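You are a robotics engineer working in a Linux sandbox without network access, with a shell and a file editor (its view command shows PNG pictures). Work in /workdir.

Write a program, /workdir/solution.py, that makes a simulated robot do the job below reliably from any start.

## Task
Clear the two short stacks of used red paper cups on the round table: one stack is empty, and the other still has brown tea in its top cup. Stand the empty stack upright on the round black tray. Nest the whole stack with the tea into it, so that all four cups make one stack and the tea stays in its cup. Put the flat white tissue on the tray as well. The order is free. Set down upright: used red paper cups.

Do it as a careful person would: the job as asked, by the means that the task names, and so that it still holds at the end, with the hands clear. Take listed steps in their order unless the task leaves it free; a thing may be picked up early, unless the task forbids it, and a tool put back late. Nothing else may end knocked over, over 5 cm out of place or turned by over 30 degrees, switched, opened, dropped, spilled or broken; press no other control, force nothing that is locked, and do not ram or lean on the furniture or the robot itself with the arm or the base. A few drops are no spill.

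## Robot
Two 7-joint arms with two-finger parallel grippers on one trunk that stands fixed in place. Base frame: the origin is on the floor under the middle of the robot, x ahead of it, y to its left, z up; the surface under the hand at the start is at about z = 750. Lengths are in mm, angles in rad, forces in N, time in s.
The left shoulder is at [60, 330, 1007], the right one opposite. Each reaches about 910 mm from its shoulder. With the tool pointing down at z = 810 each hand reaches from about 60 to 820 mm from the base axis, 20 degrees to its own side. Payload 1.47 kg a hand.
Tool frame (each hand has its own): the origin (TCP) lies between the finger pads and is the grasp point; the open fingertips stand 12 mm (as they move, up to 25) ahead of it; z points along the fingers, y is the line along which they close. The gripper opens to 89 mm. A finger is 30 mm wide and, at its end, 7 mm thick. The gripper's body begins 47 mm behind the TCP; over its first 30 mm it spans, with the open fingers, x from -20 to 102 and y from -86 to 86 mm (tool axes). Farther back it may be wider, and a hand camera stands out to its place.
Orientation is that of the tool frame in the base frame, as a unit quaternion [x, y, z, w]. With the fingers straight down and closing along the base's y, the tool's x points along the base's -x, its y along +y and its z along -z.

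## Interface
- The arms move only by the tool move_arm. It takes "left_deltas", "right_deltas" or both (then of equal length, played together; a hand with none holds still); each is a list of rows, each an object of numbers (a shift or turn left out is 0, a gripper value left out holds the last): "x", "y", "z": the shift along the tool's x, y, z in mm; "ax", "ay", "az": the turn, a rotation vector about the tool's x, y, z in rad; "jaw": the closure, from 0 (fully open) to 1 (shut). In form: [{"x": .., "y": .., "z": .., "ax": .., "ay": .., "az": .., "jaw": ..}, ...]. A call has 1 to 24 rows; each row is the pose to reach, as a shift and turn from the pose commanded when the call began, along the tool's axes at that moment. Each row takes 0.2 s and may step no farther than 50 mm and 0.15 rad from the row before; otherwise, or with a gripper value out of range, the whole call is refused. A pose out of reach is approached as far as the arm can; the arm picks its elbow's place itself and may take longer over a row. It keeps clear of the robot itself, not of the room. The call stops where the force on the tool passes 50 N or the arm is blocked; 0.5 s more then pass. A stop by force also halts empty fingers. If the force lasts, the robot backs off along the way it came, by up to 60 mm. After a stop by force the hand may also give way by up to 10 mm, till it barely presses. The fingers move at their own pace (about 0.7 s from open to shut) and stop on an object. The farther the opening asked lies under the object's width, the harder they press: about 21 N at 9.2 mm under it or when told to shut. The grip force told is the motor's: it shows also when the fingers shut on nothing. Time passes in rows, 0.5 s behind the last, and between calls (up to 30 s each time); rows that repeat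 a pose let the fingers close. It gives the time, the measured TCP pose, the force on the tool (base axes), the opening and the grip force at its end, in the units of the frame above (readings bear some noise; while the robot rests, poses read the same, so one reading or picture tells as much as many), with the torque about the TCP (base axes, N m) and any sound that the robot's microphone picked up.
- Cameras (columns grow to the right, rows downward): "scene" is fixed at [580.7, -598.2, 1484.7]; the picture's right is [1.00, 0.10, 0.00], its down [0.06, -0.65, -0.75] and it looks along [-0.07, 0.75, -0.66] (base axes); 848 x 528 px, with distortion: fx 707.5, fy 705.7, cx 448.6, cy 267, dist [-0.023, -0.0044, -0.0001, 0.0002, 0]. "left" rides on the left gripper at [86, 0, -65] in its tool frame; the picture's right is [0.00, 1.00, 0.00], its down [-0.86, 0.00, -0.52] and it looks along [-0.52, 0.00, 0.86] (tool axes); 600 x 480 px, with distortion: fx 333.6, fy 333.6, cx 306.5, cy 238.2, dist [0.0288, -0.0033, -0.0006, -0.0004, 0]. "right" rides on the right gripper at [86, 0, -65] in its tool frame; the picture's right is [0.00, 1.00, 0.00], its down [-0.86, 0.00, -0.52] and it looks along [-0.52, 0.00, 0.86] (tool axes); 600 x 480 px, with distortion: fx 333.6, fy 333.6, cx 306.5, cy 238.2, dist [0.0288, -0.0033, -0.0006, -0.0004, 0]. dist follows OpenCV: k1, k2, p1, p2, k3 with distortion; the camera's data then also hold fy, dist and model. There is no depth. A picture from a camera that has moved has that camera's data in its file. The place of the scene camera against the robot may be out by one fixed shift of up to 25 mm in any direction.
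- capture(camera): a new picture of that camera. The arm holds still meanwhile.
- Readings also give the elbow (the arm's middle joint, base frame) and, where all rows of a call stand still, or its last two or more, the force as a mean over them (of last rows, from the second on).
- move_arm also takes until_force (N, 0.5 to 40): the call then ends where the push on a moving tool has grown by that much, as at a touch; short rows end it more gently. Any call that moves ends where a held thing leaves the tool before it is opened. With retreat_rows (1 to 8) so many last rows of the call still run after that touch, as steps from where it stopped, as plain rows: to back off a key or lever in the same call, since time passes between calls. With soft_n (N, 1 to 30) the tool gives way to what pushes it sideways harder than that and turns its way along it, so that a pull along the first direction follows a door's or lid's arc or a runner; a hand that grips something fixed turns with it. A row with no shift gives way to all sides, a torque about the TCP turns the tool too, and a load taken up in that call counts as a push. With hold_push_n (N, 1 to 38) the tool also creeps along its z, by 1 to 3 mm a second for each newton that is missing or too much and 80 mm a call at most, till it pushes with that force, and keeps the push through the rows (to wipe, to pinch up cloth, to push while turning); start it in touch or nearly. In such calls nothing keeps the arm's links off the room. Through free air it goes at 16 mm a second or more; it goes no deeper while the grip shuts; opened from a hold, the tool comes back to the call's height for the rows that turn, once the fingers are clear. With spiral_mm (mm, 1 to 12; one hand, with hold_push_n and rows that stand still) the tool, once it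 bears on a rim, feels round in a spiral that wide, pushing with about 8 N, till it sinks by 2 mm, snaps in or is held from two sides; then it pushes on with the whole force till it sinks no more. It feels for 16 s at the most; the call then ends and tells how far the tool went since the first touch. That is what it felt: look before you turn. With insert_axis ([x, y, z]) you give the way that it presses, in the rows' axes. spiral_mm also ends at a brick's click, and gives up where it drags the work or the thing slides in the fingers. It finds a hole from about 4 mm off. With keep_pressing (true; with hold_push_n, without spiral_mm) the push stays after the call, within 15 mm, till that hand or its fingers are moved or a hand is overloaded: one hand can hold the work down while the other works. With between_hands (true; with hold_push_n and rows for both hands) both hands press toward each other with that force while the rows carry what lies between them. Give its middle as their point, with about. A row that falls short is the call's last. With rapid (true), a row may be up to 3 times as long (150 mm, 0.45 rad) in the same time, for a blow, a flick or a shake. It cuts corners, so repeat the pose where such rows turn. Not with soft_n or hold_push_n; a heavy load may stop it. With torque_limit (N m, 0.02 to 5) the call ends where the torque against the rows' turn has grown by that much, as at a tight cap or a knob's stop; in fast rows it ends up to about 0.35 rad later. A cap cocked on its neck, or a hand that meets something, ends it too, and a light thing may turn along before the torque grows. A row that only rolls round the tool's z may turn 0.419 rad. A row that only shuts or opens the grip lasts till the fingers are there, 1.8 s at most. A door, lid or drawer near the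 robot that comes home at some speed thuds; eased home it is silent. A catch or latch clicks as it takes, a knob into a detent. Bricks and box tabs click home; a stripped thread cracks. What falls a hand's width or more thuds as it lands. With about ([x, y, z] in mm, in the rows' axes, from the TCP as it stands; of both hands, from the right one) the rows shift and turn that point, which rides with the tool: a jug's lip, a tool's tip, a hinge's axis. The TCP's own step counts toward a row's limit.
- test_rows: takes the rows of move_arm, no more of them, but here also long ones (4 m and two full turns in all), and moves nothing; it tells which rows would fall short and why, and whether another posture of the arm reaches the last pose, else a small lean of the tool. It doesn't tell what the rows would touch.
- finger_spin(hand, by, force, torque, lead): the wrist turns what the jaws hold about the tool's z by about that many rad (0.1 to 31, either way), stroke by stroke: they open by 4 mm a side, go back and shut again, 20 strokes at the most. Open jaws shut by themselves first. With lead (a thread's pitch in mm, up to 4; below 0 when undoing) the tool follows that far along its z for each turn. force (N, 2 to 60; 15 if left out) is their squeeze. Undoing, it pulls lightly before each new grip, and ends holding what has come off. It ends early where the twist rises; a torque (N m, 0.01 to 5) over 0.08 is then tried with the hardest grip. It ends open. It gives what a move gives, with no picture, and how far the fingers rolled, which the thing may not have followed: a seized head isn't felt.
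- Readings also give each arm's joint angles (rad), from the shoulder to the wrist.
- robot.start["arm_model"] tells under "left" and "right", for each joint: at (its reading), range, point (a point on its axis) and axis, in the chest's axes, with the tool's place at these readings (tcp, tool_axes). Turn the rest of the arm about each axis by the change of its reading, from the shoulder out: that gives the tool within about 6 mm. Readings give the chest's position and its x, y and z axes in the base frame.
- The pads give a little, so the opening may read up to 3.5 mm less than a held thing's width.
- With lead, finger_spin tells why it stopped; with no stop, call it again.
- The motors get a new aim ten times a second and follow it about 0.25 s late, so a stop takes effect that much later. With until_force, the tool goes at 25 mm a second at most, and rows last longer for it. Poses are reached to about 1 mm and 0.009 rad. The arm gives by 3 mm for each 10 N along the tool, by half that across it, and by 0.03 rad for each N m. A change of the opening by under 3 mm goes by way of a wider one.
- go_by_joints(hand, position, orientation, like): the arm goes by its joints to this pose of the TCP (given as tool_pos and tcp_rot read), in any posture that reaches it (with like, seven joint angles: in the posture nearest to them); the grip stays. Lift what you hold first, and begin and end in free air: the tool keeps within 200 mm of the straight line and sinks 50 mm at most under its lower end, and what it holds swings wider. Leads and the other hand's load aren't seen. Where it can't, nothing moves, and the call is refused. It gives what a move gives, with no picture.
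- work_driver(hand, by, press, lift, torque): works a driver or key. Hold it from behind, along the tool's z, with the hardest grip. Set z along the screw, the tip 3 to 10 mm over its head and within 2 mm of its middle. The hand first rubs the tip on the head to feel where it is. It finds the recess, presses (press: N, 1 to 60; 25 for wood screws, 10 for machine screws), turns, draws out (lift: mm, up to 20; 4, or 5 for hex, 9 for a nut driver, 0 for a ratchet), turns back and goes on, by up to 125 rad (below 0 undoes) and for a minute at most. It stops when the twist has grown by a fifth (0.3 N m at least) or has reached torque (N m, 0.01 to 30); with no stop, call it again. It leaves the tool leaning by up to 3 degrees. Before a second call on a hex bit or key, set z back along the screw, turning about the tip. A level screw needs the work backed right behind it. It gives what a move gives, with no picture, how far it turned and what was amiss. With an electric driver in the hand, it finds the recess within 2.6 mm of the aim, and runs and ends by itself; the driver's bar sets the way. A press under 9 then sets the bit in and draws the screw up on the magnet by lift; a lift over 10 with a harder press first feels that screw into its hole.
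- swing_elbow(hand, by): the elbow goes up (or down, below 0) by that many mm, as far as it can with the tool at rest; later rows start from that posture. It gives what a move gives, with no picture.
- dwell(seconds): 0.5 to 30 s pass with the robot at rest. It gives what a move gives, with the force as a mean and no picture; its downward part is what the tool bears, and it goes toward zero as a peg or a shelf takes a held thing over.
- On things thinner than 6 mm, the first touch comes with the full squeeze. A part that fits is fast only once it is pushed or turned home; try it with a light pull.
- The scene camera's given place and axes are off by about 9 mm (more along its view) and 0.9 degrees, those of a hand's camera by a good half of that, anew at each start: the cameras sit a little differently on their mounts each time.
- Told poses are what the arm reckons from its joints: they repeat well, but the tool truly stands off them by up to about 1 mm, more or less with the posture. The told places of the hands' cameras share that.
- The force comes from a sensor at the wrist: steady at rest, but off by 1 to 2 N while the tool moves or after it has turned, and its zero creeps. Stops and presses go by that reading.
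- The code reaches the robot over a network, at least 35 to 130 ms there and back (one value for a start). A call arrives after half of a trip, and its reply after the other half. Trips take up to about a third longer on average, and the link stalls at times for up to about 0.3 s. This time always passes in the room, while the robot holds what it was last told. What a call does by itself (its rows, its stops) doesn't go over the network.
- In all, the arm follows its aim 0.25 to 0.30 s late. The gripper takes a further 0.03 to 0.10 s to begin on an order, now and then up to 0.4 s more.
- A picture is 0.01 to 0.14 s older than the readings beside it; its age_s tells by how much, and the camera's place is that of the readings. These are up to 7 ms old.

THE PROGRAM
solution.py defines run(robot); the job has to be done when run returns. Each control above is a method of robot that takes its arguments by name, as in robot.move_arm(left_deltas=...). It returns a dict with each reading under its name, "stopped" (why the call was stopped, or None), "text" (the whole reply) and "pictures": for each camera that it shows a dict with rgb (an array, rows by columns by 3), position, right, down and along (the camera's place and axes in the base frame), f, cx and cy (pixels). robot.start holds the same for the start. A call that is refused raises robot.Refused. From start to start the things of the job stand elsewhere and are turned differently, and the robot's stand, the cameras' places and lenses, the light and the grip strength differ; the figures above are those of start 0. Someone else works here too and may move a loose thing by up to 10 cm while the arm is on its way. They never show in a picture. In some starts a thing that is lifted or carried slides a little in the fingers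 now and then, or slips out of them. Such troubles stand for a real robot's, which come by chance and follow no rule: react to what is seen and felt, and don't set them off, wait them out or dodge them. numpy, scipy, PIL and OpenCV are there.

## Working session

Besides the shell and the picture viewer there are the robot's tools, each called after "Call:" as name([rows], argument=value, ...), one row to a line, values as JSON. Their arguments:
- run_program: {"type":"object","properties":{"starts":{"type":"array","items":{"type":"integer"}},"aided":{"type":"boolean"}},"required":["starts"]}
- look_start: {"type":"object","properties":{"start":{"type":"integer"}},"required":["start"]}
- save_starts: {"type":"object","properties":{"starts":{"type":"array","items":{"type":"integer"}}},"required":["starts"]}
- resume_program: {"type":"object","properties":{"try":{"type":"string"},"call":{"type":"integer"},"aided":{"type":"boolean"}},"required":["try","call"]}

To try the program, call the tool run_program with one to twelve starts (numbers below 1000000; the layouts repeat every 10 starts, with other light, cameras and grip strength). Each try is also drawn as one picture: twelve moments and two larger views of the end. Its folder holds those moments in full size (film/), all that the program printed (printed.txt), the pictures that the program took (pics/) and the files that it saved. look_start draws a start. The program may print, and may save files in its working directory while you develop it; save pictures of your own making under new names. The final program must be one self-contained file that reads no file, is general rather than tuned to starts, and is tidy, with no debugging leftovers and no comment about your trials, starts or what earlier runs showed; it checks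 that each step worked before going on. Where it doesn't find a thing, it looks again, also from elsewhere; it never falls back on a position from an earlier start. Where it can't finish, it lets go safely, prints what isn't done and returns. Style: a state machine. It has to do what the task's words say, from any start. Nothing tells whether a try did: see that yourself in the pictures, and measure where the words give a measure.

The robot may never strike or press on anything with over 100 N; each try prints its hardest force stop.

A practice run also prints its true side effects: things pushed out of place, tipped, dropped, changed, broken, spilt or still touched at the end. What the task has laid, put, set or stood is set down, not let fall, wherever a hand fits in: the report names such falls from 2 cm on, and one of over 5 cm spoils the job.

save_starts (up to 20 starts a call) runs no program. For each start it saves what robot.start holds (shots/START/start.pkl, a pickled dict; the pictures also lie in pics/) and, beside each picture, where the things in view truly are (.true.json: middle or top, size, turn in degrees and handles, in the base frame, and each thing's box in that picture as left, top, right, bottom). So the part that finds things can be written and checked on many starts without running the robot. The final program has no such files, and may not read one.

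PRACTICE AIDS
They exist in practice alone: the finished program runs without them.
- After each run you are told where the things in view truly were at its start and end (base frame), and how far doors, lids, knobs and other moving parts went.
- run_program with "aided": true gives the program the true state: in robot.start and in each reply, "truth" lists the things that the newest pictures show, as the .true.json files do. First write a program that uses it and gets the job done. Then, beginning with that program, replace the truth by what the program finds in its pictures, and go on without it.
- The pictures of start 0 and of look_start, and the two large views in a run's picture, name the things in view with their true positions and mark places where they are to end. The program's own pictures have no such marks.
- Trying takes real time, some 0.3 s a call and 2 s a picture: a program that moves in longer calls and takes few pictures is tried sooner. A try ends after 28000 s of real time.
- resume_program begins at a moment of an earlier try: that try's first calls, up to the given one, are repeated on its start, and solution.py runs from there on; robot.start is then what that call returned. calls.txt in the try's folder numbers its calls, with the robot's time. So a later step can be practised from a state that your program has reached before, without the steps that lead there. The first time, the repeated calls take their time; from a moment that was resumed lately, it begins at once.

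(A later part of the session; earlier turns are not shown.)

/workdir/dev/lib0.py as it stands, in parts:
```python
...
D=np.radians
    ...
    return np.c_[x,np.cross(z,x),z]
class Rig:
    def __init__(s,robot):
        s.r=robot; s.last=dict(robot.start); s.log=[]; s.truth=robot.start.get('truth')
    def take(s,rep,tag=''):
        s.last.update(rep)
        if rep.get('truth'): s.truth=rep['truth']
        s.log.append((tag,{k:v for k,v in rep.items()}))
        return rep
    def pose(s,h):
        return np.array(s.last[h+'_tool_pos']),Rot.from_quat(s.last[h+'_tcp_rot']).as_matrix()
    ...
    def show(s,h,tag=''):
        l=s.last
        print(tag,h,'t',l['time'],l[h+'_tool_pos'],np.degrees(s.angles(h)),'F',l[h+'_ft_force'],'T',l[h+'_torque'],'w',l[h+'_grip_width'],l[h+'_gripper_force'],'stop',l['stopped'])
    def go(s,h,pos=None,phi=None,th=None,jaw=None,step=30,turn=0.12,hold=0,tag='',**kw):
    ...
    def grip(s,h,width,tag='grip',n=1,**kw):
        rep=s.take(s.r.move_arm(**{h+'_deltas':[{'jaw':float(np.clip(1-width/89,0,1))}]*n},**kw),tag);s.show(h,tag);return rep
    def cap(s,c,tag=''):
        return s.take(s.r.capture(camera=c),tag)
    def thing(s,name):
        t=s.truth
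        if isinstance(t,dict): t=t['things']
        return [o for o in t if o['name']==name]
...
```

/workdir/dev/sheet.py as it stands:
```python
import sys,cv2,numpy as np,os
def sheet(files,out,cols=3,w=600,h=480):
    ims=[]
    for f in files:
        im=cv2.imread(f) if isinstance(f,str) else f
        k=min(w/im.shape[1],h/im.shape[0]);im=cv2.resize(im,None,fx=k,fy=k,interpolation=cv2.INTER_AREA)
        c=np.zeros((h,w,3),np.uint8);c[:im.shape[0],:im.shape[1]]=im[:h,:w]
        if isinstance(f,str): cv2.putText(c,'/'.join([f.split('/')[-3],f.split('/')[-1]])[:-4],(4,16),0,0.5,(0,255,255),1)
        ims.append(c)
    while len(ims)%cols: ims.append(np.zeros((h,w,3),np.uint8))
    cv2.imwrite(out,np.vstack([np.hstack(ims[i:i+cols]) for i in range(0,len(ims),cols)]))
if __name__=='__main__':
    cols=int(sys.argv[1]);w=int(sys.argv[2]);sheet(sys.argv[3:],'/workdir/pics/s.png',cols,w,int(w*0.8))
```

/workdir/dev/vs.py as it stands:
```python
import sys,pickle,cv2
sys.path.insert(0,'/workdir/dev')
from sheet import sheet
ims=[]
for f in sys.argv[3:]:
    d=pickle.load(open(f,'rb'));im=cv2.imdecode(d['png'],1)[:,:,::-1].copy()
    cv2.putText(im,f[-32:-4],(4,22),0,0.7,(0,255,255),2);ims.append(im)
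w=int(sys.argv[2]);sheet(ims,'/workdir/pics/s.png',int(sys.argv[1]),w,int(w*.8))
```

View /workdir/pics/s.png

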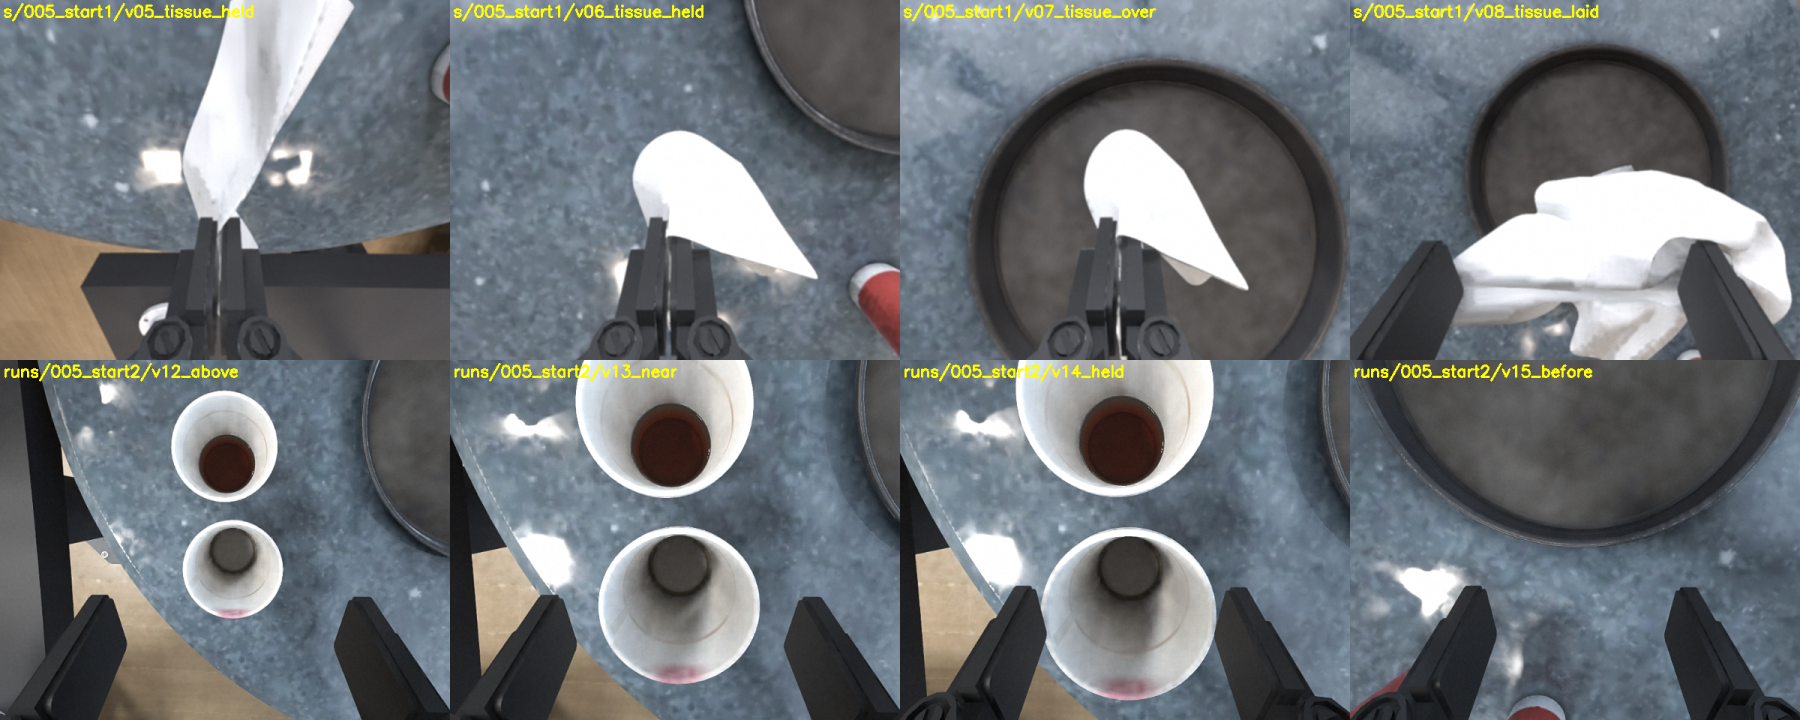

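```bash
cd /workdir; for s in 1 2 3 4; do grep -A3 '^pinch' runs/005_start$s/printed.txt | grep -v '#' | cut -c1-130; done
python3 - <<'E'
s=open('dev/lib0.py').read()
s=s.replace("""        print(tag,h,'t',l['time']""","""        say(tag,h,'t',l['time']""").replace("'stop',l['stopped'])","'stop',(l['stopped'] or '')[:70],brief(l.get('truth')))")
s=s.replace("class Rig:","""LOG=open('log.txt','w')
def say(*a):
    print(*a,file=LOG);LOG.flush()
def brief(t):
    if t is None: return ''
    if isinstance(t,dict): t=t['things']
    s=''
    for o in t:
        if 'centre' in o and o['name'] in WATCH:
            k={'used paper cup':'low','used tissue':'tis'}.get(o['name'],o['name'][:3])
            s+=' %s%s%s'%(k,[int(v) for v in o['centre']],('/%d'%o['tilt'] if o.get('tilt') else ''))
            if k=='tis': s+=' top%d open%.2f'%(o['top_z'],o['lies_open'])
    return s
class Rig:""")
s=s.replace("    def thing(s,name):","""    def keep(s,c,tag):
        rep=s.cap(c);s.n=getattr(s,'n',0)+1
        p=dict(rep['pictures'][c]);rgb=p.pop('rgb')
        pickle.dump(dict(pic=p,png=cv2.imencode('.png',rgb)[1],truth=rep['truth'],tag=tag,cam=c,pose=s.pose(c) if c!='scene' else None,width=s.last.get(c+'_grip_width')),open('v%02d_%s.pkl'%(s.n,tag),'wb'))
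    def thing(s,name):""")
open('dev/lib0.py','w').write(s)
E
cat > dev/e5.py <<'E'
WATCH=['used tissue']
def run(robot):
    g=Rig(robot)
    c=np.array(g.thing('used tissue')[0]['centre']);tr=np.array(g.thing('round tray')[0]['centre'])
    key=int(round(abs(robot.start['pictures']['scene']['position'][0])*10))
    W=[24,36][key%2]; EDGE=(key//2)%2
    say('variant',W,EDGE)
    h='left';th=D(25)
    g.go('right',[330,-280,1100],D(30),th)
    g.go(h,[c[0]-30,c[1],980],D(0),D(20),jaw=1-W/89);g.keep(h,'tissue')
    p=c[:2]+([-70,0] if EDGE else [0,0])
    g.go(h,[*p,790],D(0),0)
    g.go(h,[*p,755],D(0),0,step=3,until_force=2)
    rows=[{'jaw':float(j)} for j in np.linspace(1-W/89,1,5)[1:]]+[{'jaw':1.0}]*2
    rep=g.take(robot.move_arm(left_deltas=rows,hold_push_n=3));g.show(h,'pinch')
    g.go(h,[*p,830],D(0),0,step=15);g.keep(h,'tissue_held')
    z=970 if EDGE else 920
    g.go(h,[*p,z],D(0),0,step=15)
    u=tr[:2]-[60,-330];u=u/np.linalg.norm(u);tg=tr[:2]+30*u
    g.go(h,[c[0]+200,c[1],z],D(-10),D(20),step=25)
    d=np.array([np.cos(D(-15)),np.sin(D(-15))])
    if EDGE:
        g.go(h,[*(tg+60*d),z],D(-15),D(35),step=25);g.keep(h,'tissue_over')
        g.go(h,[*(tg+60*d),z-50],D(-15),D(35),step=15)
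        g.go(h,[*(tg-80*d),795],D(-15),D(35),step=12)
    else:
        g.go(h,[*(tg-10*d),z],D(-15),D(30),step=25);g.keep(h,'tissue_over')
        g.go(h,[*(tg-10*d),795],D(-15),D(30),step=12)
    g.grip(h,40,n=2)
    q=g.pose(h)[0]
    g.go(h,q-45*g.pose(h)[1][:,2],step=10);g.keep(h,'tissue_left')
    g.go(h,[tg[0]-60,tg[1]+20,1020],D(-20),D(30),step=25,jaw=0);g.keep('left','tissue_laid')
    say('end',np.round(np.array(g.thing('used tissue')[0]['own_corners'])-[*tr[:2],754]).tolist())
E
cat dev/lib0.py dev/e5.py > solution.py; python3 -c "
import pickle
for s in range(20):
    k=int(round(abs(pickle.load(open(f'shots/{s}/start.pkl','rb'))['pictures']['scene']['position'][0])*10));print(s,k%2,(k//2)%2,end=' | ')"
```

```text
pinch left t 27.7 [415.4, 246.1, 775.7] [0.1 0.2] F [0.1, -0.4, 4.2] T [-0.03, 0.03, 0.0] w 2.0 7.6 stop None
 left t 30.3 [415.1, 246.1, 919.1] [ 0.1 -0.2] F [0.1, 0.1, -0.5] T [-0.02, 0.0, 0.0] w 2.0 7.5 stop None
pinch left t 33.2 [365.5, 246.3, 775.5] [-0.1  0.2] F [-1.7, 0.6, 7.7] T [-0.01, 0.07, 0.0] w 1.5 19.7 stop None
 left t 35.9 [364.9, 246.3, 918.9] [ 0.3 -0.2] F [-0.1, 0.1, -0.4] T [-0.02, -0.01, -0.01] w 1.5 19.2 stop None
pinch left t 23.9 [365.9, 245.5, 775.6] [-0.3  0.2] F [-0.2, -0.2, 4.5] T [0.03, 0.07, 0.01] w 1.9 14.5 stop None
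 left t 26.5 [364.2, 245.2, 917.3] [ 0.2 -0.1] F [-0.3, 0.2, -0.5] T [-0.02, -0.03, -0.01] w 1.9 13.8 stop None
pinch left t 28.4 [365.6, 245.7, 775.9] [0.1 0.3] F [-0.8, 0.4, 5.4] T [-0.02, 0.09, 0.0] w 1.6 20.6 stop None
 left t 31.2 [365.1, 246.2, 917.8] [-0.5 -0.1] F [0.1, 0.0, 0.0] T [0.0, 0.02, 0.0] w 1.6 20.7 stop None
0 1 1 | 1 1 1 | 2 1 0 | 3 1 1 | 4 1 1 | 5 1 1 | 6 1 0 | 7 0 0 | 8 0 0 | 9 0 1 | 10 1 0 | 11 0 0 | 12 1 1 | 13 1 0 | 14 1 1 | 15 1 0 | 16 1 0 | 17 0 1 | 18 1 0 | 19 1 0 | 
```

Call:
run_program(starts=[0,1,2,3,5,6,7,9], aided=true)

```text
start 0: the program ran to its end; ended at 45 s after 20 calls; force stops 0; side effects: none; picture: runs/006_start0/film.png
truly, at the start (base frame, mm): used paper cup middle [420.0, -46.0, 804.0], turned 15.0 degrees; round tray middle [753.0, 113.0, 762.0], turned -6.0 degrees; used paper cup middle [413.0, 52.0, 804.0], turned 120.0 degrees; cup a top [420.0, -46.0, 764.0], turned -90.0 degrees; used tissue middle [365.0, 246.0, 750.0], its own corners [[270.0, 341.0, 750.0], [270.0, 151.0, 750.0], [460.0, 151.0, 750.0], [460.0, 341.0, 750.0]], 100% lying open; lipstick-stained paper cup middle [420.0, -46.0, 811.0], turned -90.0 degrees; paper cup of cold tea middle [413.0, 52.0, 811.0], turned -90.0 degrees
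truly, at the end (base frame, mm): used paper cup middle [420.0, -46.0, 804.0], turned 15.0 degrees; round tray middle [753.0, 113.0, 762.0], turned -6.0 degrees; used paper cup middle [413.0, 52.0, 804.0], turned 120.0 degrees; used tissue middle [772.0, 122.0, 767.0], its own corners [[757.0, 164.0, 754.0], [759.0, 147.0, 755.0], [807.0, 81.0, 756.0], [877.0, 113.0, 754.0]], 42% lying open; paper cup of cold tea middle [413.0, 52.0, 811.0], turned -90.0 degrees; lipstick-stained paper cup middle [420.0, -46.0, 811.0], turned -90.0 degrees

start 1: the program ran to its end; ended at 48 s after 20 calls; force stops 0; side effects: none; picture: runs/006_start1/film.png
truly, at the start (base frame, mm): used paper cup middle [470.0, -46.0, 804.0], turned 15.0 degrees; round tray middle [776.0, -9.0, 762.0], turned 14.0 degrees; used paper cup middle [463.0, 52.0, 804.0], turned 120.0 degrees; cup a top [470.0, -46.0, 764.0], turned -90.0 degrees; used tissue middle [415.0, 246.0, 750.0], its own corners [[320.0, 341.0, 750.0], [320.0, 151.0, 750.0], [510.0, 151.0, 750.0], [510.0, 341.0, 750.0]], 100% lying open; paper cup of cold tea middle [463.0, 52.0, 811.0], turned -90.0 degrees; lipstick-stained paper cup middle [470.0, -46.0, 811.0], turned -90.0 degrees
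truly, at the end (base frame, mm): used paper cup middle [470.0, -46.0, 804.0], turned 15.0 degrees; round tray middle [776.0, -9.0, 762.0], turned 14.0 degrees; used paper cup middle [463.0, 52.0, 804.0], turned 120.0 degrees; cup a top [470.0, -46.0, 764.0], turned -90.0 degrees; used tissue middle [792.0, 9.0, 773.0], its own corners [[771.0, 6.0, 754.0], [785.0, -8.0, 758.0], [849.0, -8.0, 754.0], [877.0, -3.0, 761.0]], 32% lying open; paper cup of cold tea middle [463.0, 52.0, 811.0], turned -90.0 degrees; lipstick-stained paper cup middle [470.0, -46.0, 811.0], turned -90.0 degrees

start 2: the program ran to its end; ended at 45 s after 19 calls; force stops 0; side effects: none; picture: runs/006_start2/film.png
truly, at the start (base frame, mm): used paper cup middle [420.0, -46.0, 804.0], turned 15.0 degrees; round tray middle [735.0, 112.0, 762.0], turned -167.0 degrees; used paper cup middle [413.0, 52.0, 804.0], turned 120.0 degrees; cup a top [420.0, -46.0, 764.0], turned -90.0 degrees; used tissue middle [365.0, 246.0, 750.0], its own corners [[270.0, 341.0, 750.0], [270.0, 151.0, 750.0], [460.0, 151.0, 750.0], [460.0, 341.0, 750.0]], 100% lying open; paper cup of cold tea middle [413.0, 52.0, 811.0], turned -90.0 degrees; lipstick-stained paper cup middle [420.0, -46.0, 811.0], turned -90.0 degrees
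truly, at the end (base frame, mm): used paper cup middle [420.0, -46.0, 804.0], turned 15.0 degrees; round tray middle [735.0, 112.0, 762.0], turned -167.0 degrees; used paper cup middle [413.0, 52.0, 804.0], turned 120.0 degrees; cup a top [420.0, -46.0, 764.0], turned -90.0 degrees; used tissue middle [778.0, 113.0, 767.0], its own corners [[749.0, 188.0, 759.0], [721.0, 117.0, 757.0], [858.0, 87.0, 754.0], [827.0, 70.0, 756.0]], 32% lying open; paper cup of cold tea middle [413.0, 52.0, 811.0], turned -90.0 degrees; lipstick-stained paper cup middle [420.0, -46.0, 811.0], turned -90.0 degrees

start 3: the program ran to its end; ended at 50 s after 20 calls; force stops 0; side effects: none; picture: runs/006_start3/film.png
truly, at the start (base frame, mm): used paper cup middle [420.0, -46.0, 804.0], turned 15.0 degrees; round tray middle [712.0, -4.0, 762.0], turned -113.0 degrees; used paper cup middle [413.0, 52.0, 804.0], turned 120.0 degrees; used tissue middle [365.0, 246.0, 750.0], its own corners [[270.0, 341.0, 750.0], [270.0, 151.0, 750.0], [460.0, 151.0, 750.0], [460.0, 341.0, 750.0]], 100% lying open; lipstick-stained paper cup middle [420.0, -46.0, 811.0], turned -90.0 degrees; paper cup of cold tea middle [413.0, 52.0, 811.0], turned -90.0 degrees
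truly, at the end (base frame, mm): used paper cup middle [420.0, -46.0, 804.0], turned 15.0 degrees; round tray middle [712.0, -4.0, 762.0], turned -113.0 degrees; used paper cup middle [413.0, 52.0, 804.0], turned 120.0 degrees; cup a top [420.0, -46.0, 764.0], turned -90.0 degrees; used tissue middle [734.0, 9.0, 766.0], its own corners [[726.0, 86.0, 761.0], [724.0, 83.0, 759.0], [787.0, -32.0, 761.0], [835.0, -8.0, 754.0]], 45% lying open; paper cup of cold tea middle [413.0, 52.0, 811.0], turned -90.0 degrees; lipstick-stained paper cup middle [420.0, -46.0, 811.0], turned -90.0 degrees

start 5: the program ran to its end; ended at 50 s after 20 calls; force stops 0; side effects: none; picture: runs/006_start5/film.png
truly, at the start (base frame, mm): used paper cup middle [470.0, -46.0, 804.0], turned 15.0 degrees; round tray middle [777.0, -38.0, 762.0], turned -4.0 degrees; used paper cup middle [463.0, 52.0, 804.0], turned 120.0 degrees; cup a top [470.0, -46.0, 764.0], turned -90.0 degrees; used tissue middle [415.0, 246.0, 750.0], its own corners [[320.0, 341.0, 750.0], [320.0, 151.0, 750.0], [510.0, 151.0, 750.0], [510.0, 341.0, 750.0]], 100% lying open; lipstick-stained paper cup middle [470.0, -46.0, 811.0], turned -90.0 degrees; paper cup of cold tea middle [463.0, 52.0, 811.0], turned -90.0 degrees
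truly, at the end (base frame, mm): used paper cup middle [470.0, -46.0, 804.0], turned 15.0 degrees; round tray middle [777.0, -38.0, 762.0], turned -4.0 degrees; used paper cup middle [463.0, 52.0, 804.0], turned 120.0 degrees; cup a top [470.0, -46.0, 764.0], turned -90.0 degrees; used tissue middle [804.0, -13.0, 769.0], its own corners [[790.0, 22.0, 759.0], [782.0, -19.0, 755.0], [843.0, 1.0, 755.0], [887.0, -27.0, 761.0]], 30% lying open; lipstick-stained paper cup middle [470.0, -46.0, 811.0], turned -90.0 degrees; paper cup of cold tea middle [463.0, 52.0, 811.0], turned -90.0 degrees

start 6: the program ran to its end; ended at 41 s after 19 calls; force stops 0; side effects: none; picture: runs/006_start6/film.png
truly, at the start (base frame, mm): used paper cup middle [420.0, -46.0, 804.0], turned 15.0 degrees; round tray middle [718.0, 67.0, 762.0], turned -102.0 degrees; used paper cup middle [413.0, 52.0, 804.0], turned 120.0 degrees; cup a top [420.0, -46.0, 764.0], turned -90.0 degrees; used tissue middle [365.0, 246.0, 750.0], its own corners [[270.0, 341.0, 750.0], [270.0, 151.0, 750.0], [460.0, 151.0, 750.0], [460.0, 341.0, 750.0]], 100% lying open; lipstick-stained paper cup middle [420.0, -46.0, 811.0], turned -90.0 degrees; paper cup of cold tea middle [413.0, 52.0, 811.0], turned -90.0 degrees
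truly, at the end (base frame, mm): used paper cup middle [420.0, -46.0, 804.0], turned 15.0 degrees; round tray middle [718.0, 67.0, 762.0], turned -102.0 degrees; used paper cup middle [413.0, 52.0, 804.0], turned 120.0 degrees; cup a top [420.0, -46.0, 764.0], turned -90.0 degrees; used tissue middle [746.0, 51.0, 767.0], its own corners [[733.0, 57.0, 767.0], [709.0, 59.0, 765.0], [746.0, -11.0, 754.0], [825.0, 30.0, 754.0]], 30% lying open; paper cup of cold tea middle [413.0, 52.0, 811.0], turned -90.0 degrees; lipstick-stained paper cup middle [420.0, -46.0, 811.0], turned -90.0 degrees

start 7: the program ran to its end; ended at 40 s after 19 calls; force stops 0; side effects: none; picture: runs/006_start7/film.png
truly, at the start (base frame, mm): used paper cup middle [420.0, -46.0, 804.0], turned 15.0 degrees; round tray middle [714.0, 111.0, 762.0], turned -70.0 degrees; used paper cup middle [413.0, 52.0, 804.0], turned 120.0 degrees; cup a top [420.0, -46.0, 764.0], turned -90.0 degrees; used tissue middle [365.0, 246.0, 750.0], its own corners [[270.0, 341.0, 750.0], [270.0, 151.0, 750.0], [460.0, 151.0, 750.0], [460.0, 341.0, 750.0]], 100% lying open; lipstick-stained paper cup middle [420.0, -46.0, 811.0], turned -90.0 degrees; paper cup of cold tea middle [413.0, 52.0, 811.0], turned -90.0 degrees
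truly, at the end (base frame, mm): used paper cup middle [420.0, -46.0, 804.0], turned 15.0 degrees; round tray middle [714.0, 111.0, 762.0], turned -70.0 degrees; used paper cup middle [413.0, 52.0, 804.0], turned 120.0 degrees; cup a top [420.0, -46.0, 764.0], turned -90.0 degrees; used tissue middle [758.0, 131.0, 768.0], its own corners [[794.0, 185.0, 754.0], [679.0, 87.0, 767.0], [819.0, 91.0, 754.0], [836.0, 96.0, 755.0]], 43% lying open; paper cup of cold tea middle [413.0, 52.0, 811.0], turned -90.0 degrees; lipstick-stained paper cup middle [420.0, -46.0, 811.0], turned -90.0 degrees

start 9: the program ran to its end; ended at 53 s after 20 calls; force stops 0; side effects: none; picture: runs/006_start9/film.png
truly, at the start (base frame, mm): used paper cup middle [420.0, -46.0, 804.0], turned 15.0 degrees; round tray middle [742.0, 54.0, 762.0], turned 175.0 degrees; used paper cup middle [413.0, 52.0, 804.0], turned 120.0 degrees; cup a top [420.0, -46.0, 764.0], turned -90.0 degrees; used tissue middle [365.0, 246.0, 750.0], its own corners [[270.0, 341.0, 750.0], [270.0, 151.0, 750.0], [460.0, 151.0, 750.0], [460.0, 341.0, 750.0]], 100% lying open; paper cup of cold tea middle [413.0, 52.0, 811.0], turned -90.0 degrees; lipstick-stained paper cup middle [420.0, -46.0, 811.0], turned -90.0 degrees
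truly, at the end (base frame, mm): used paper cup middle [420.0, -46.0, 804.0], turned 15.0 degrees; round tray middle [742.0, 54.0, 762.0], turned 175.0 degrees; used paper cup middle [413.0, 52.0, 804.0], turned 120.0 degrees; used tissue middle [363.0, 245.0, 751.0], its own corners [[265.0, 330.0, 750.0], [266.0, 159.0, 750.0], [456.0, 151.0, 750.0], [455.0, 341.0, 750.0]], 98% lying open; paper cup of cold tea middle [413.0, 52.0, 811.0], turned -90.0 degrees; lipstick-stained paper cup middle [420.0, -46.0, 811.0], turned -90.0 degrees
```

```bash
cd /workdir; for s in 0 1 2 3 5 6 7 9; do echo "== $s"; grep -v right runs/006_start$s/log.txt | sed -E 's/ F \[.*\] w / w /; s/ left t [0-9.]+//' | awk 'NR==1||NR==5||NR==7||NR>=10' | cut -c1-150; done; python3 dev/vs.py 4 450 runs/006_start*/v05*.pkl
```

```text
== 0
variant 36 1
pinch [294.7, 246.5, 775.7] [-0.1 -0.2] w 1.8 17.8 stop   tis[360, 247, 752] top767 open0.91
 [296.0, 246.1, 969.8] [ 0.3 -0.1] w 2.1 17.6 stop   tis[317, 243, 883] top954 open0.28
 [836.1, 112.5, 919.9] [-15.   35.3] w 1.8 17.7 stop   tis[874, 98, 849] top919 open0.23
 [701.2, 150.8, 796.2] [-14.9  34.9] w 1.8 18.0 stop   tis[772, 122, 767] top798 open0.42
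grip [701.0, 150.5, 796.0] [-14.9  34.9] w 39.9 0.0 stop   tis[772, 122, 767] top799 open0.42
 [676.8, 157.2, 832.2] [-14.9  35.1] w 39.9 0.1 stop   tis[772, 122, 767] top799 open0.42
 [717.9, 149.2, 1019.7] [-20.   29.8] w 88.9 0.0 stop   tis[772, 122, 767] top799 open0.42
end [[4.0, 51.0, 0.0], [6.0, 34.0, 1.0], [54.0, -32.0, 2.0], [124.0, 0.0, 0.0]]
== 1
variant 36 1
pinch [344.8, 245.6, 776.1] [-0.1  0.2] w 2.0 8.4 stop   tis[410, 249, 753] top771 open0.89
 [345.2, 246.0, 969.3] [ 0.5 -0.1] w 2.0 8.5 stop   tis[367, 244, 879] top952 open0.20
 [833.9, 14.5, 966.8] [-14.5  33.8] w 2.0 8.0 stop   tis[870, -2, 891] top964 open0.19
 [725.0, 24.6, 794.3] [-15.2  34.7] w 2.0 8.6 stop   tis[792, 8, 773] top820 open0.31
grip [724.8, 24.3, 794.3] [-15.2  34.7] w 39.4 0.1 stop   tis[792, 9, 773] top818 open0.32
 [700.4, 30.3, 831.2] [-15.2  34.7] w 40.1 0.1 stop   tis[792, 9, 773] top818 open0.32
 [743.1, 24.1, 1019.9] [-19.8  30.2] w 88.7 0.0 stop   tis[792, 9, 773] top818 open0.32
end [[-5.0, 15.0, 0.0], [9.0, 1.0, 4.0], [73.0, 1.0, 0.0], [101.0, 6.0, 7.0]]
== 2
variant 36 0
pinch [365.7, 245.4, 775.7] [0. 0.] w 1.5 27.4 stop   tis[365, 248, 753] top786 open0.86
 [365.6, 246.5, 919.3] [-0.1  0.2] w 1.5 27.9 stop   tis[365, 246, 853] top904 open0.23
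 [750.3, 131.7, 794.7] [-15.  30.] w 1.5 28.0 stop   tis[777, 119, 765] top795 open0.31
grip [750.2, 131.7, 794.8] [-14.9  30. ] w 39.5 0.1 stop   tis[776, 110, 767] top798 open0.31
 [728.7, 137.8, 833.3] [-14.9  30. ] w 39.5 0.1 stop   tis[778, 113, 767] top799 open0.32
 [700.0, 149.3, 1019.4] [-20.3  30.2] w 88.3 0.1 stop   tis[778, 113, 767] top799 open0.32
end [[14.0, 76.0, 5.0], [-14.0, 5.0, 3.0], [123.0, -25.0, 0.0], [92.0, -42.0, 2.0]]
== 3
variant 36 1
pinch [295.8, 245.8, 775.7] [-0.1  0.1] w 1.6 11.9 stop   tis[362, 244, 752] top767 open0.92
 [294.3, 246.0, 969.6] [-0.1  0.3] w 1.6 11.7 stop   tis[314, 240, 881] top952 open0.25
 [796.4, -5.8, 919.4] [-15.2  35.2] w 1.6 12.1 stop   tis[831, -20, 846] top918 open0.22
 [660.2, 30.1, 794.7] [-14.8  34.6] w 1.6 12.6 stop   tis[732, 0, 766] top795 open0.44
grip [660.9, 29.6, 796.0] [-14.7  34.7] w 40.0 0.1 stop   tis[734, 9, 766] top798 open0.45
 [636.1, 35.4, 832.3] [-14.7  34.8] w 39.7 0.0 stop   tis[734, 9, 766] top798 open0.45
 [679.2, 30.1, 1019.5] [-20.1  29.7] w 88.8 0.1 stop   tis[734, 9, 766] top798 open0.45
end [[14.0, 90.0, 7.0], [12.0, 87.0, 5.0], [75.0, -28.0, 7.0], [123.0, -4.0, 0.0]]
== 5
variant 36 1
pinch [345.4, 246.0, 775.6] [0. 0.] w 1.6 20.4 stop   tis[412, 246, 753] top771 open0.90
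 [345.4, 246.6, 969.7] [ 0.  -0.1] w 1.6 20.0 stop   tis[368, 245, 880] top952 open0.23
 [825.1, -1.3, 966.1] [-14.5  33.3] w 1.6 20.5 stop   tis[864, -18, 892] top963 open0.18
 [726.0, -6.5, 795.0] [-14.8  34.9] w 1.6 20.2 stop   tis[803, -16, 769] top801 open0.30
grip [726.2, -6.7, 794.9] [-14.9  34.8] w 39.6 0.1 stop   tis[804, -12, 769] top803 open0.30
 [701.6, -0.4, 831.1] [-15.   34.8] w 39.6 0.1 stop   tis[804, -13, 769] top802 open0.30
 [744.5, -6.0, 1020.7] [-19.9  30.1] w 88.8 0.1 stop   tis[804, -13, 769] top802 open0.30
end [[13.0, 60.0, 5.0], [5.0, 19.0, 1.0], [66.0, 39.0, 1.0], [110.0, 11.0, 7.0]]
== 6
variant 36 0
pinch [365.3, 246.5, 775.9] [-0.2  0.3] w 1.6 17.6 stop   tis[365, 245, 754] top784 open0.86
 [364.6, 246.1, 920.0] [-0.2  0. ] w 1.6 16.9 stop   tis[366, 242, 856] top906 open0.20
 [734.2, 85.2, 795.4] [-14.9  30. ] w 1.6 17.0 stop   tis[749, 60, 766] top790 open0.29
grip [734.3, 85.3, 795.7] [-14.9  30. ] w 39.5 0.1 stop   tis[746, 49, 766] top794 open0.30
 [711.7, 91.6, 833.9] [-14.9  30. ] w 39.5 0.1 stop   tis[746, 51, 767] top796 open0.30
 [684.8, 101.3, 1021.4] [-20.2  29.7] w 88.9 0.0 stop   tis[746, 51, 767] top796 open0.30
end [[15.0, -10.0, 13.0], [-9.0, -8.0, 11.0], [28.0, -78.0, 0.0], [107.0, -37.0, 0.0]]
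== 7
variant 24 0
pinch [365.6, 246.0, 775.7] [-0.   0.2] w 1.6 28.3 stop   tis[368, 243, 752] top787 open0.93
 [365.6, 246.5, 920.4] [-0.   0.1] w 0.6 27.5 stop   tis[381, 246, 842] top900 open0.27
 [728.0, 130.7, 795.1] [-14.8  30.2] w 0.6 28.0 stop   tis[758, 121, 767] top794 open0.41
grip [727.7, 130.6, 794.7] [-14.8  30. ] w 39.7 0.1 stop   tis[760, 131, 768] top801 open0.43
 [706.8, 135.9, 833.3] [-14.8  30.1] w 39.7 0.1 stop   tis[758, 131, 768] top797 open0.43
 [678.5, 147.4, 1019.4] [-20.1  30.1] w 89.0 0.0 stop   tis[758, 131, 768] top797 open0.43
end [[80.0, 74.0, 0.0], [-35.0, -24.0, 13.0], [105.0, -20.0, 0.0], [122.0, -15.0, 1.0]]
== 9
variant 24 1
pinch [295.9, 245.9, 775.6] [-0.1  0.1] w 0.0 22.0 stop   tis[363, 245, 751] top762 open0.98
 [296.0, 246.3, 969.8] [ 0.  -0.2] w 0.0 22.5 stop   tis[363, 245, 751] top761 open0.98
 [826.3, 52.8, 918.6] [-15.3  34.9] w 0.0 21.9 stop   tis[363, 245, 751] top761 open0.98
 [690.1, 88.8, 795.9] [-14.8  35.1] w 0.0 21.8 stop   tis[363, 245, 751] top761 open0.98
grip [690.0, 88.9, 795.7] [-14.8  35. ] w 40.0 0.1 stop   tis[363, 245, 751] top761 open0.98
 [665.4, 95.7, 832.1] [-14.8  35. ] w 40.0 0.1 stop   tis[363, 245, 751] top761 open0.98
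 [708.0, 87.6, 1020.8] [-20.   30.1] w 88.9 0.0 stop   tis[363, 245, 751] top761 open0.98
end [[-477.0, 276.0, -4.0], [-476.0, 105.0, -4.0], [-286.0, 97.0, -4.0], [-287.0, 287.0, -4.0]]
```

View /workdir/pics/s.png

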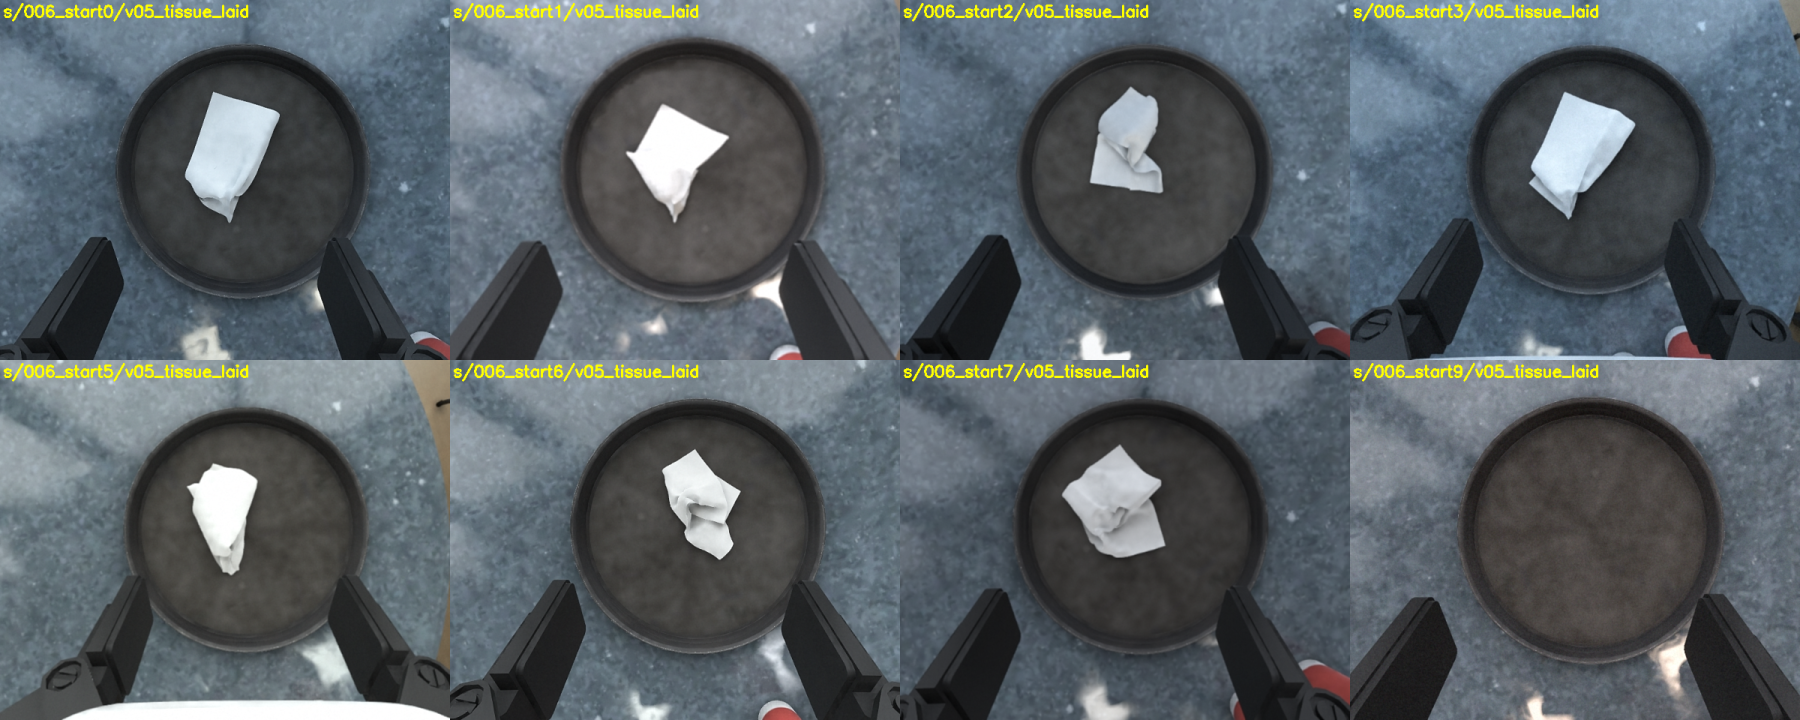

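```bash
cd /workdir; cat > dev/e6.py <<'E'
WATCH=['used paper cup','paper cup of cold tea','lipstick-stained paper cup','round tray','used tissue']
def run(robot):
    g=Rig(robot)
    E,T,TRAY='lipstick-stained paper cup','paper cup of cold tea','round tray'
    at=lambda n:np.array(g.thing(n)[0]['centre'])
    th=D(25);h='right'
    g.go('left',[380,400,1100],D(-180),0)
    for name,phi0 in ((E,90),(T,45)):
      for attempt in range(3):
        e=at(name)
        g.go(h,[e[0],e[1],980],D(phi0),th,jaw=0,tag='above');e=at(name)
        for k in range(3):
            e=at(name);g.go(h,[e[0],e[1],900],D(phi0),th,tag='near')
            if k and np.linalg.norm(at(name)-e)<2: break
        z0=e[2]+41
        g.go(h,[e[0],e[1],z0],D(phi0),th,step=10,until_force=3,tag='down')
        g.grip(h,74)
        tr=at(TRAY);u=tr[:2]-[60,-330];u=u/np.linalg.norm(u);phi=np.arctan2(u[1],u[0])
        goal=tr[:2]-100*u if name==E else at(E)[:2]
        z=892 if name==E else 998
        way=[[e[0],e[1],z0+10],[e[0],e[1],z0+25]]+([[e[0],e[1],z0+80]] if name==T else [])+[[e[0],e[1],z]]
        lost=False
        for p in way:
            if g.go(h,p,D(phi0),th,step=10,tag='lift')['stopped']: lost=True;break
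        if lost: continue
        for k in (1,2,3,4,4):
            if g.go(h,[*(e[:2]+(goal-e[:2])*k/4),z],D(phi0)+(phi-D(phi0))*k/4,th,step=20,tag='carry')['stopped']: lost=True;break
        if lost: continue
        if name==T: g.go(h,[*goal,905],phi,th,step=10,until_force=3,tag='lower')
        g.go(h,[*goal,845 if name==E else 865],phi,th,step=3,until_force=2,tag='set')
        g.grip(h,89,tag='open')
        g.go(h,[*goal,980],phi,th,step=15,tag='leave')
        break
E
cat dev/lib0.py dev/e6.py > solution.py
cat > dev/slips.py <<'E'
import sys,re,glob
for d in sys.argv[1:]:
    L=open(d+'/log.txt').read().split('\n');out=[];prev=None;pp={}
    for l in L:
        m=re.match(r'(\w*) (left|right) t ([\d.]+) \[([^\]]*)\].* w ([\d.-]+) ([\d.-]+) stop (.*)',l)
        if not m: continue
        tcp=[float(v) for v in m[4].split(',')]
        th=[(a,[int(v) for v in b.split(',')],c) for a,b,c in re.findall(r'(\w+)\[([-\d, ]+)\](/\d+)?',m[7])]
        near=[(a,[round(b[i]-tcp[i]) for i in range(3)],c) for a,b,c in th if a in('low','lip','pap') and abs(b[0]-tcp[0])+abs(b[1]-tcp[1])<40]
        for a,b,c in th:
            if a!='low':
                if a in pp and m[1] in('above','near','down','') and sum(abs(x-y) for x,y in zip(b,pp[a]))>4 or a in('rou','tis') and a in pp and sum(abs(x-y) for x,y in zip(b,pp[a]))>4: out.append('MOVED %s %s->%s at %s'%(a,pp[a],b,m[1]))
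                pp[a]=b
        if m[1] in('grip','lift','carry','lower','set'):
            near.sort(key=lambda t:-t[1][2])
            out.append('%s%s:%s%s%s'%(m[1][0],'!' if 'left the' in l else '',near[0][1][2] if near else None,near[0][2] if near else '','(%s,%s)'%(m[5],m[6]) if m[1] in('grip','set') else ''))
    print(d[-8:],' '.join(out))
E
```

```text
(no output)
```

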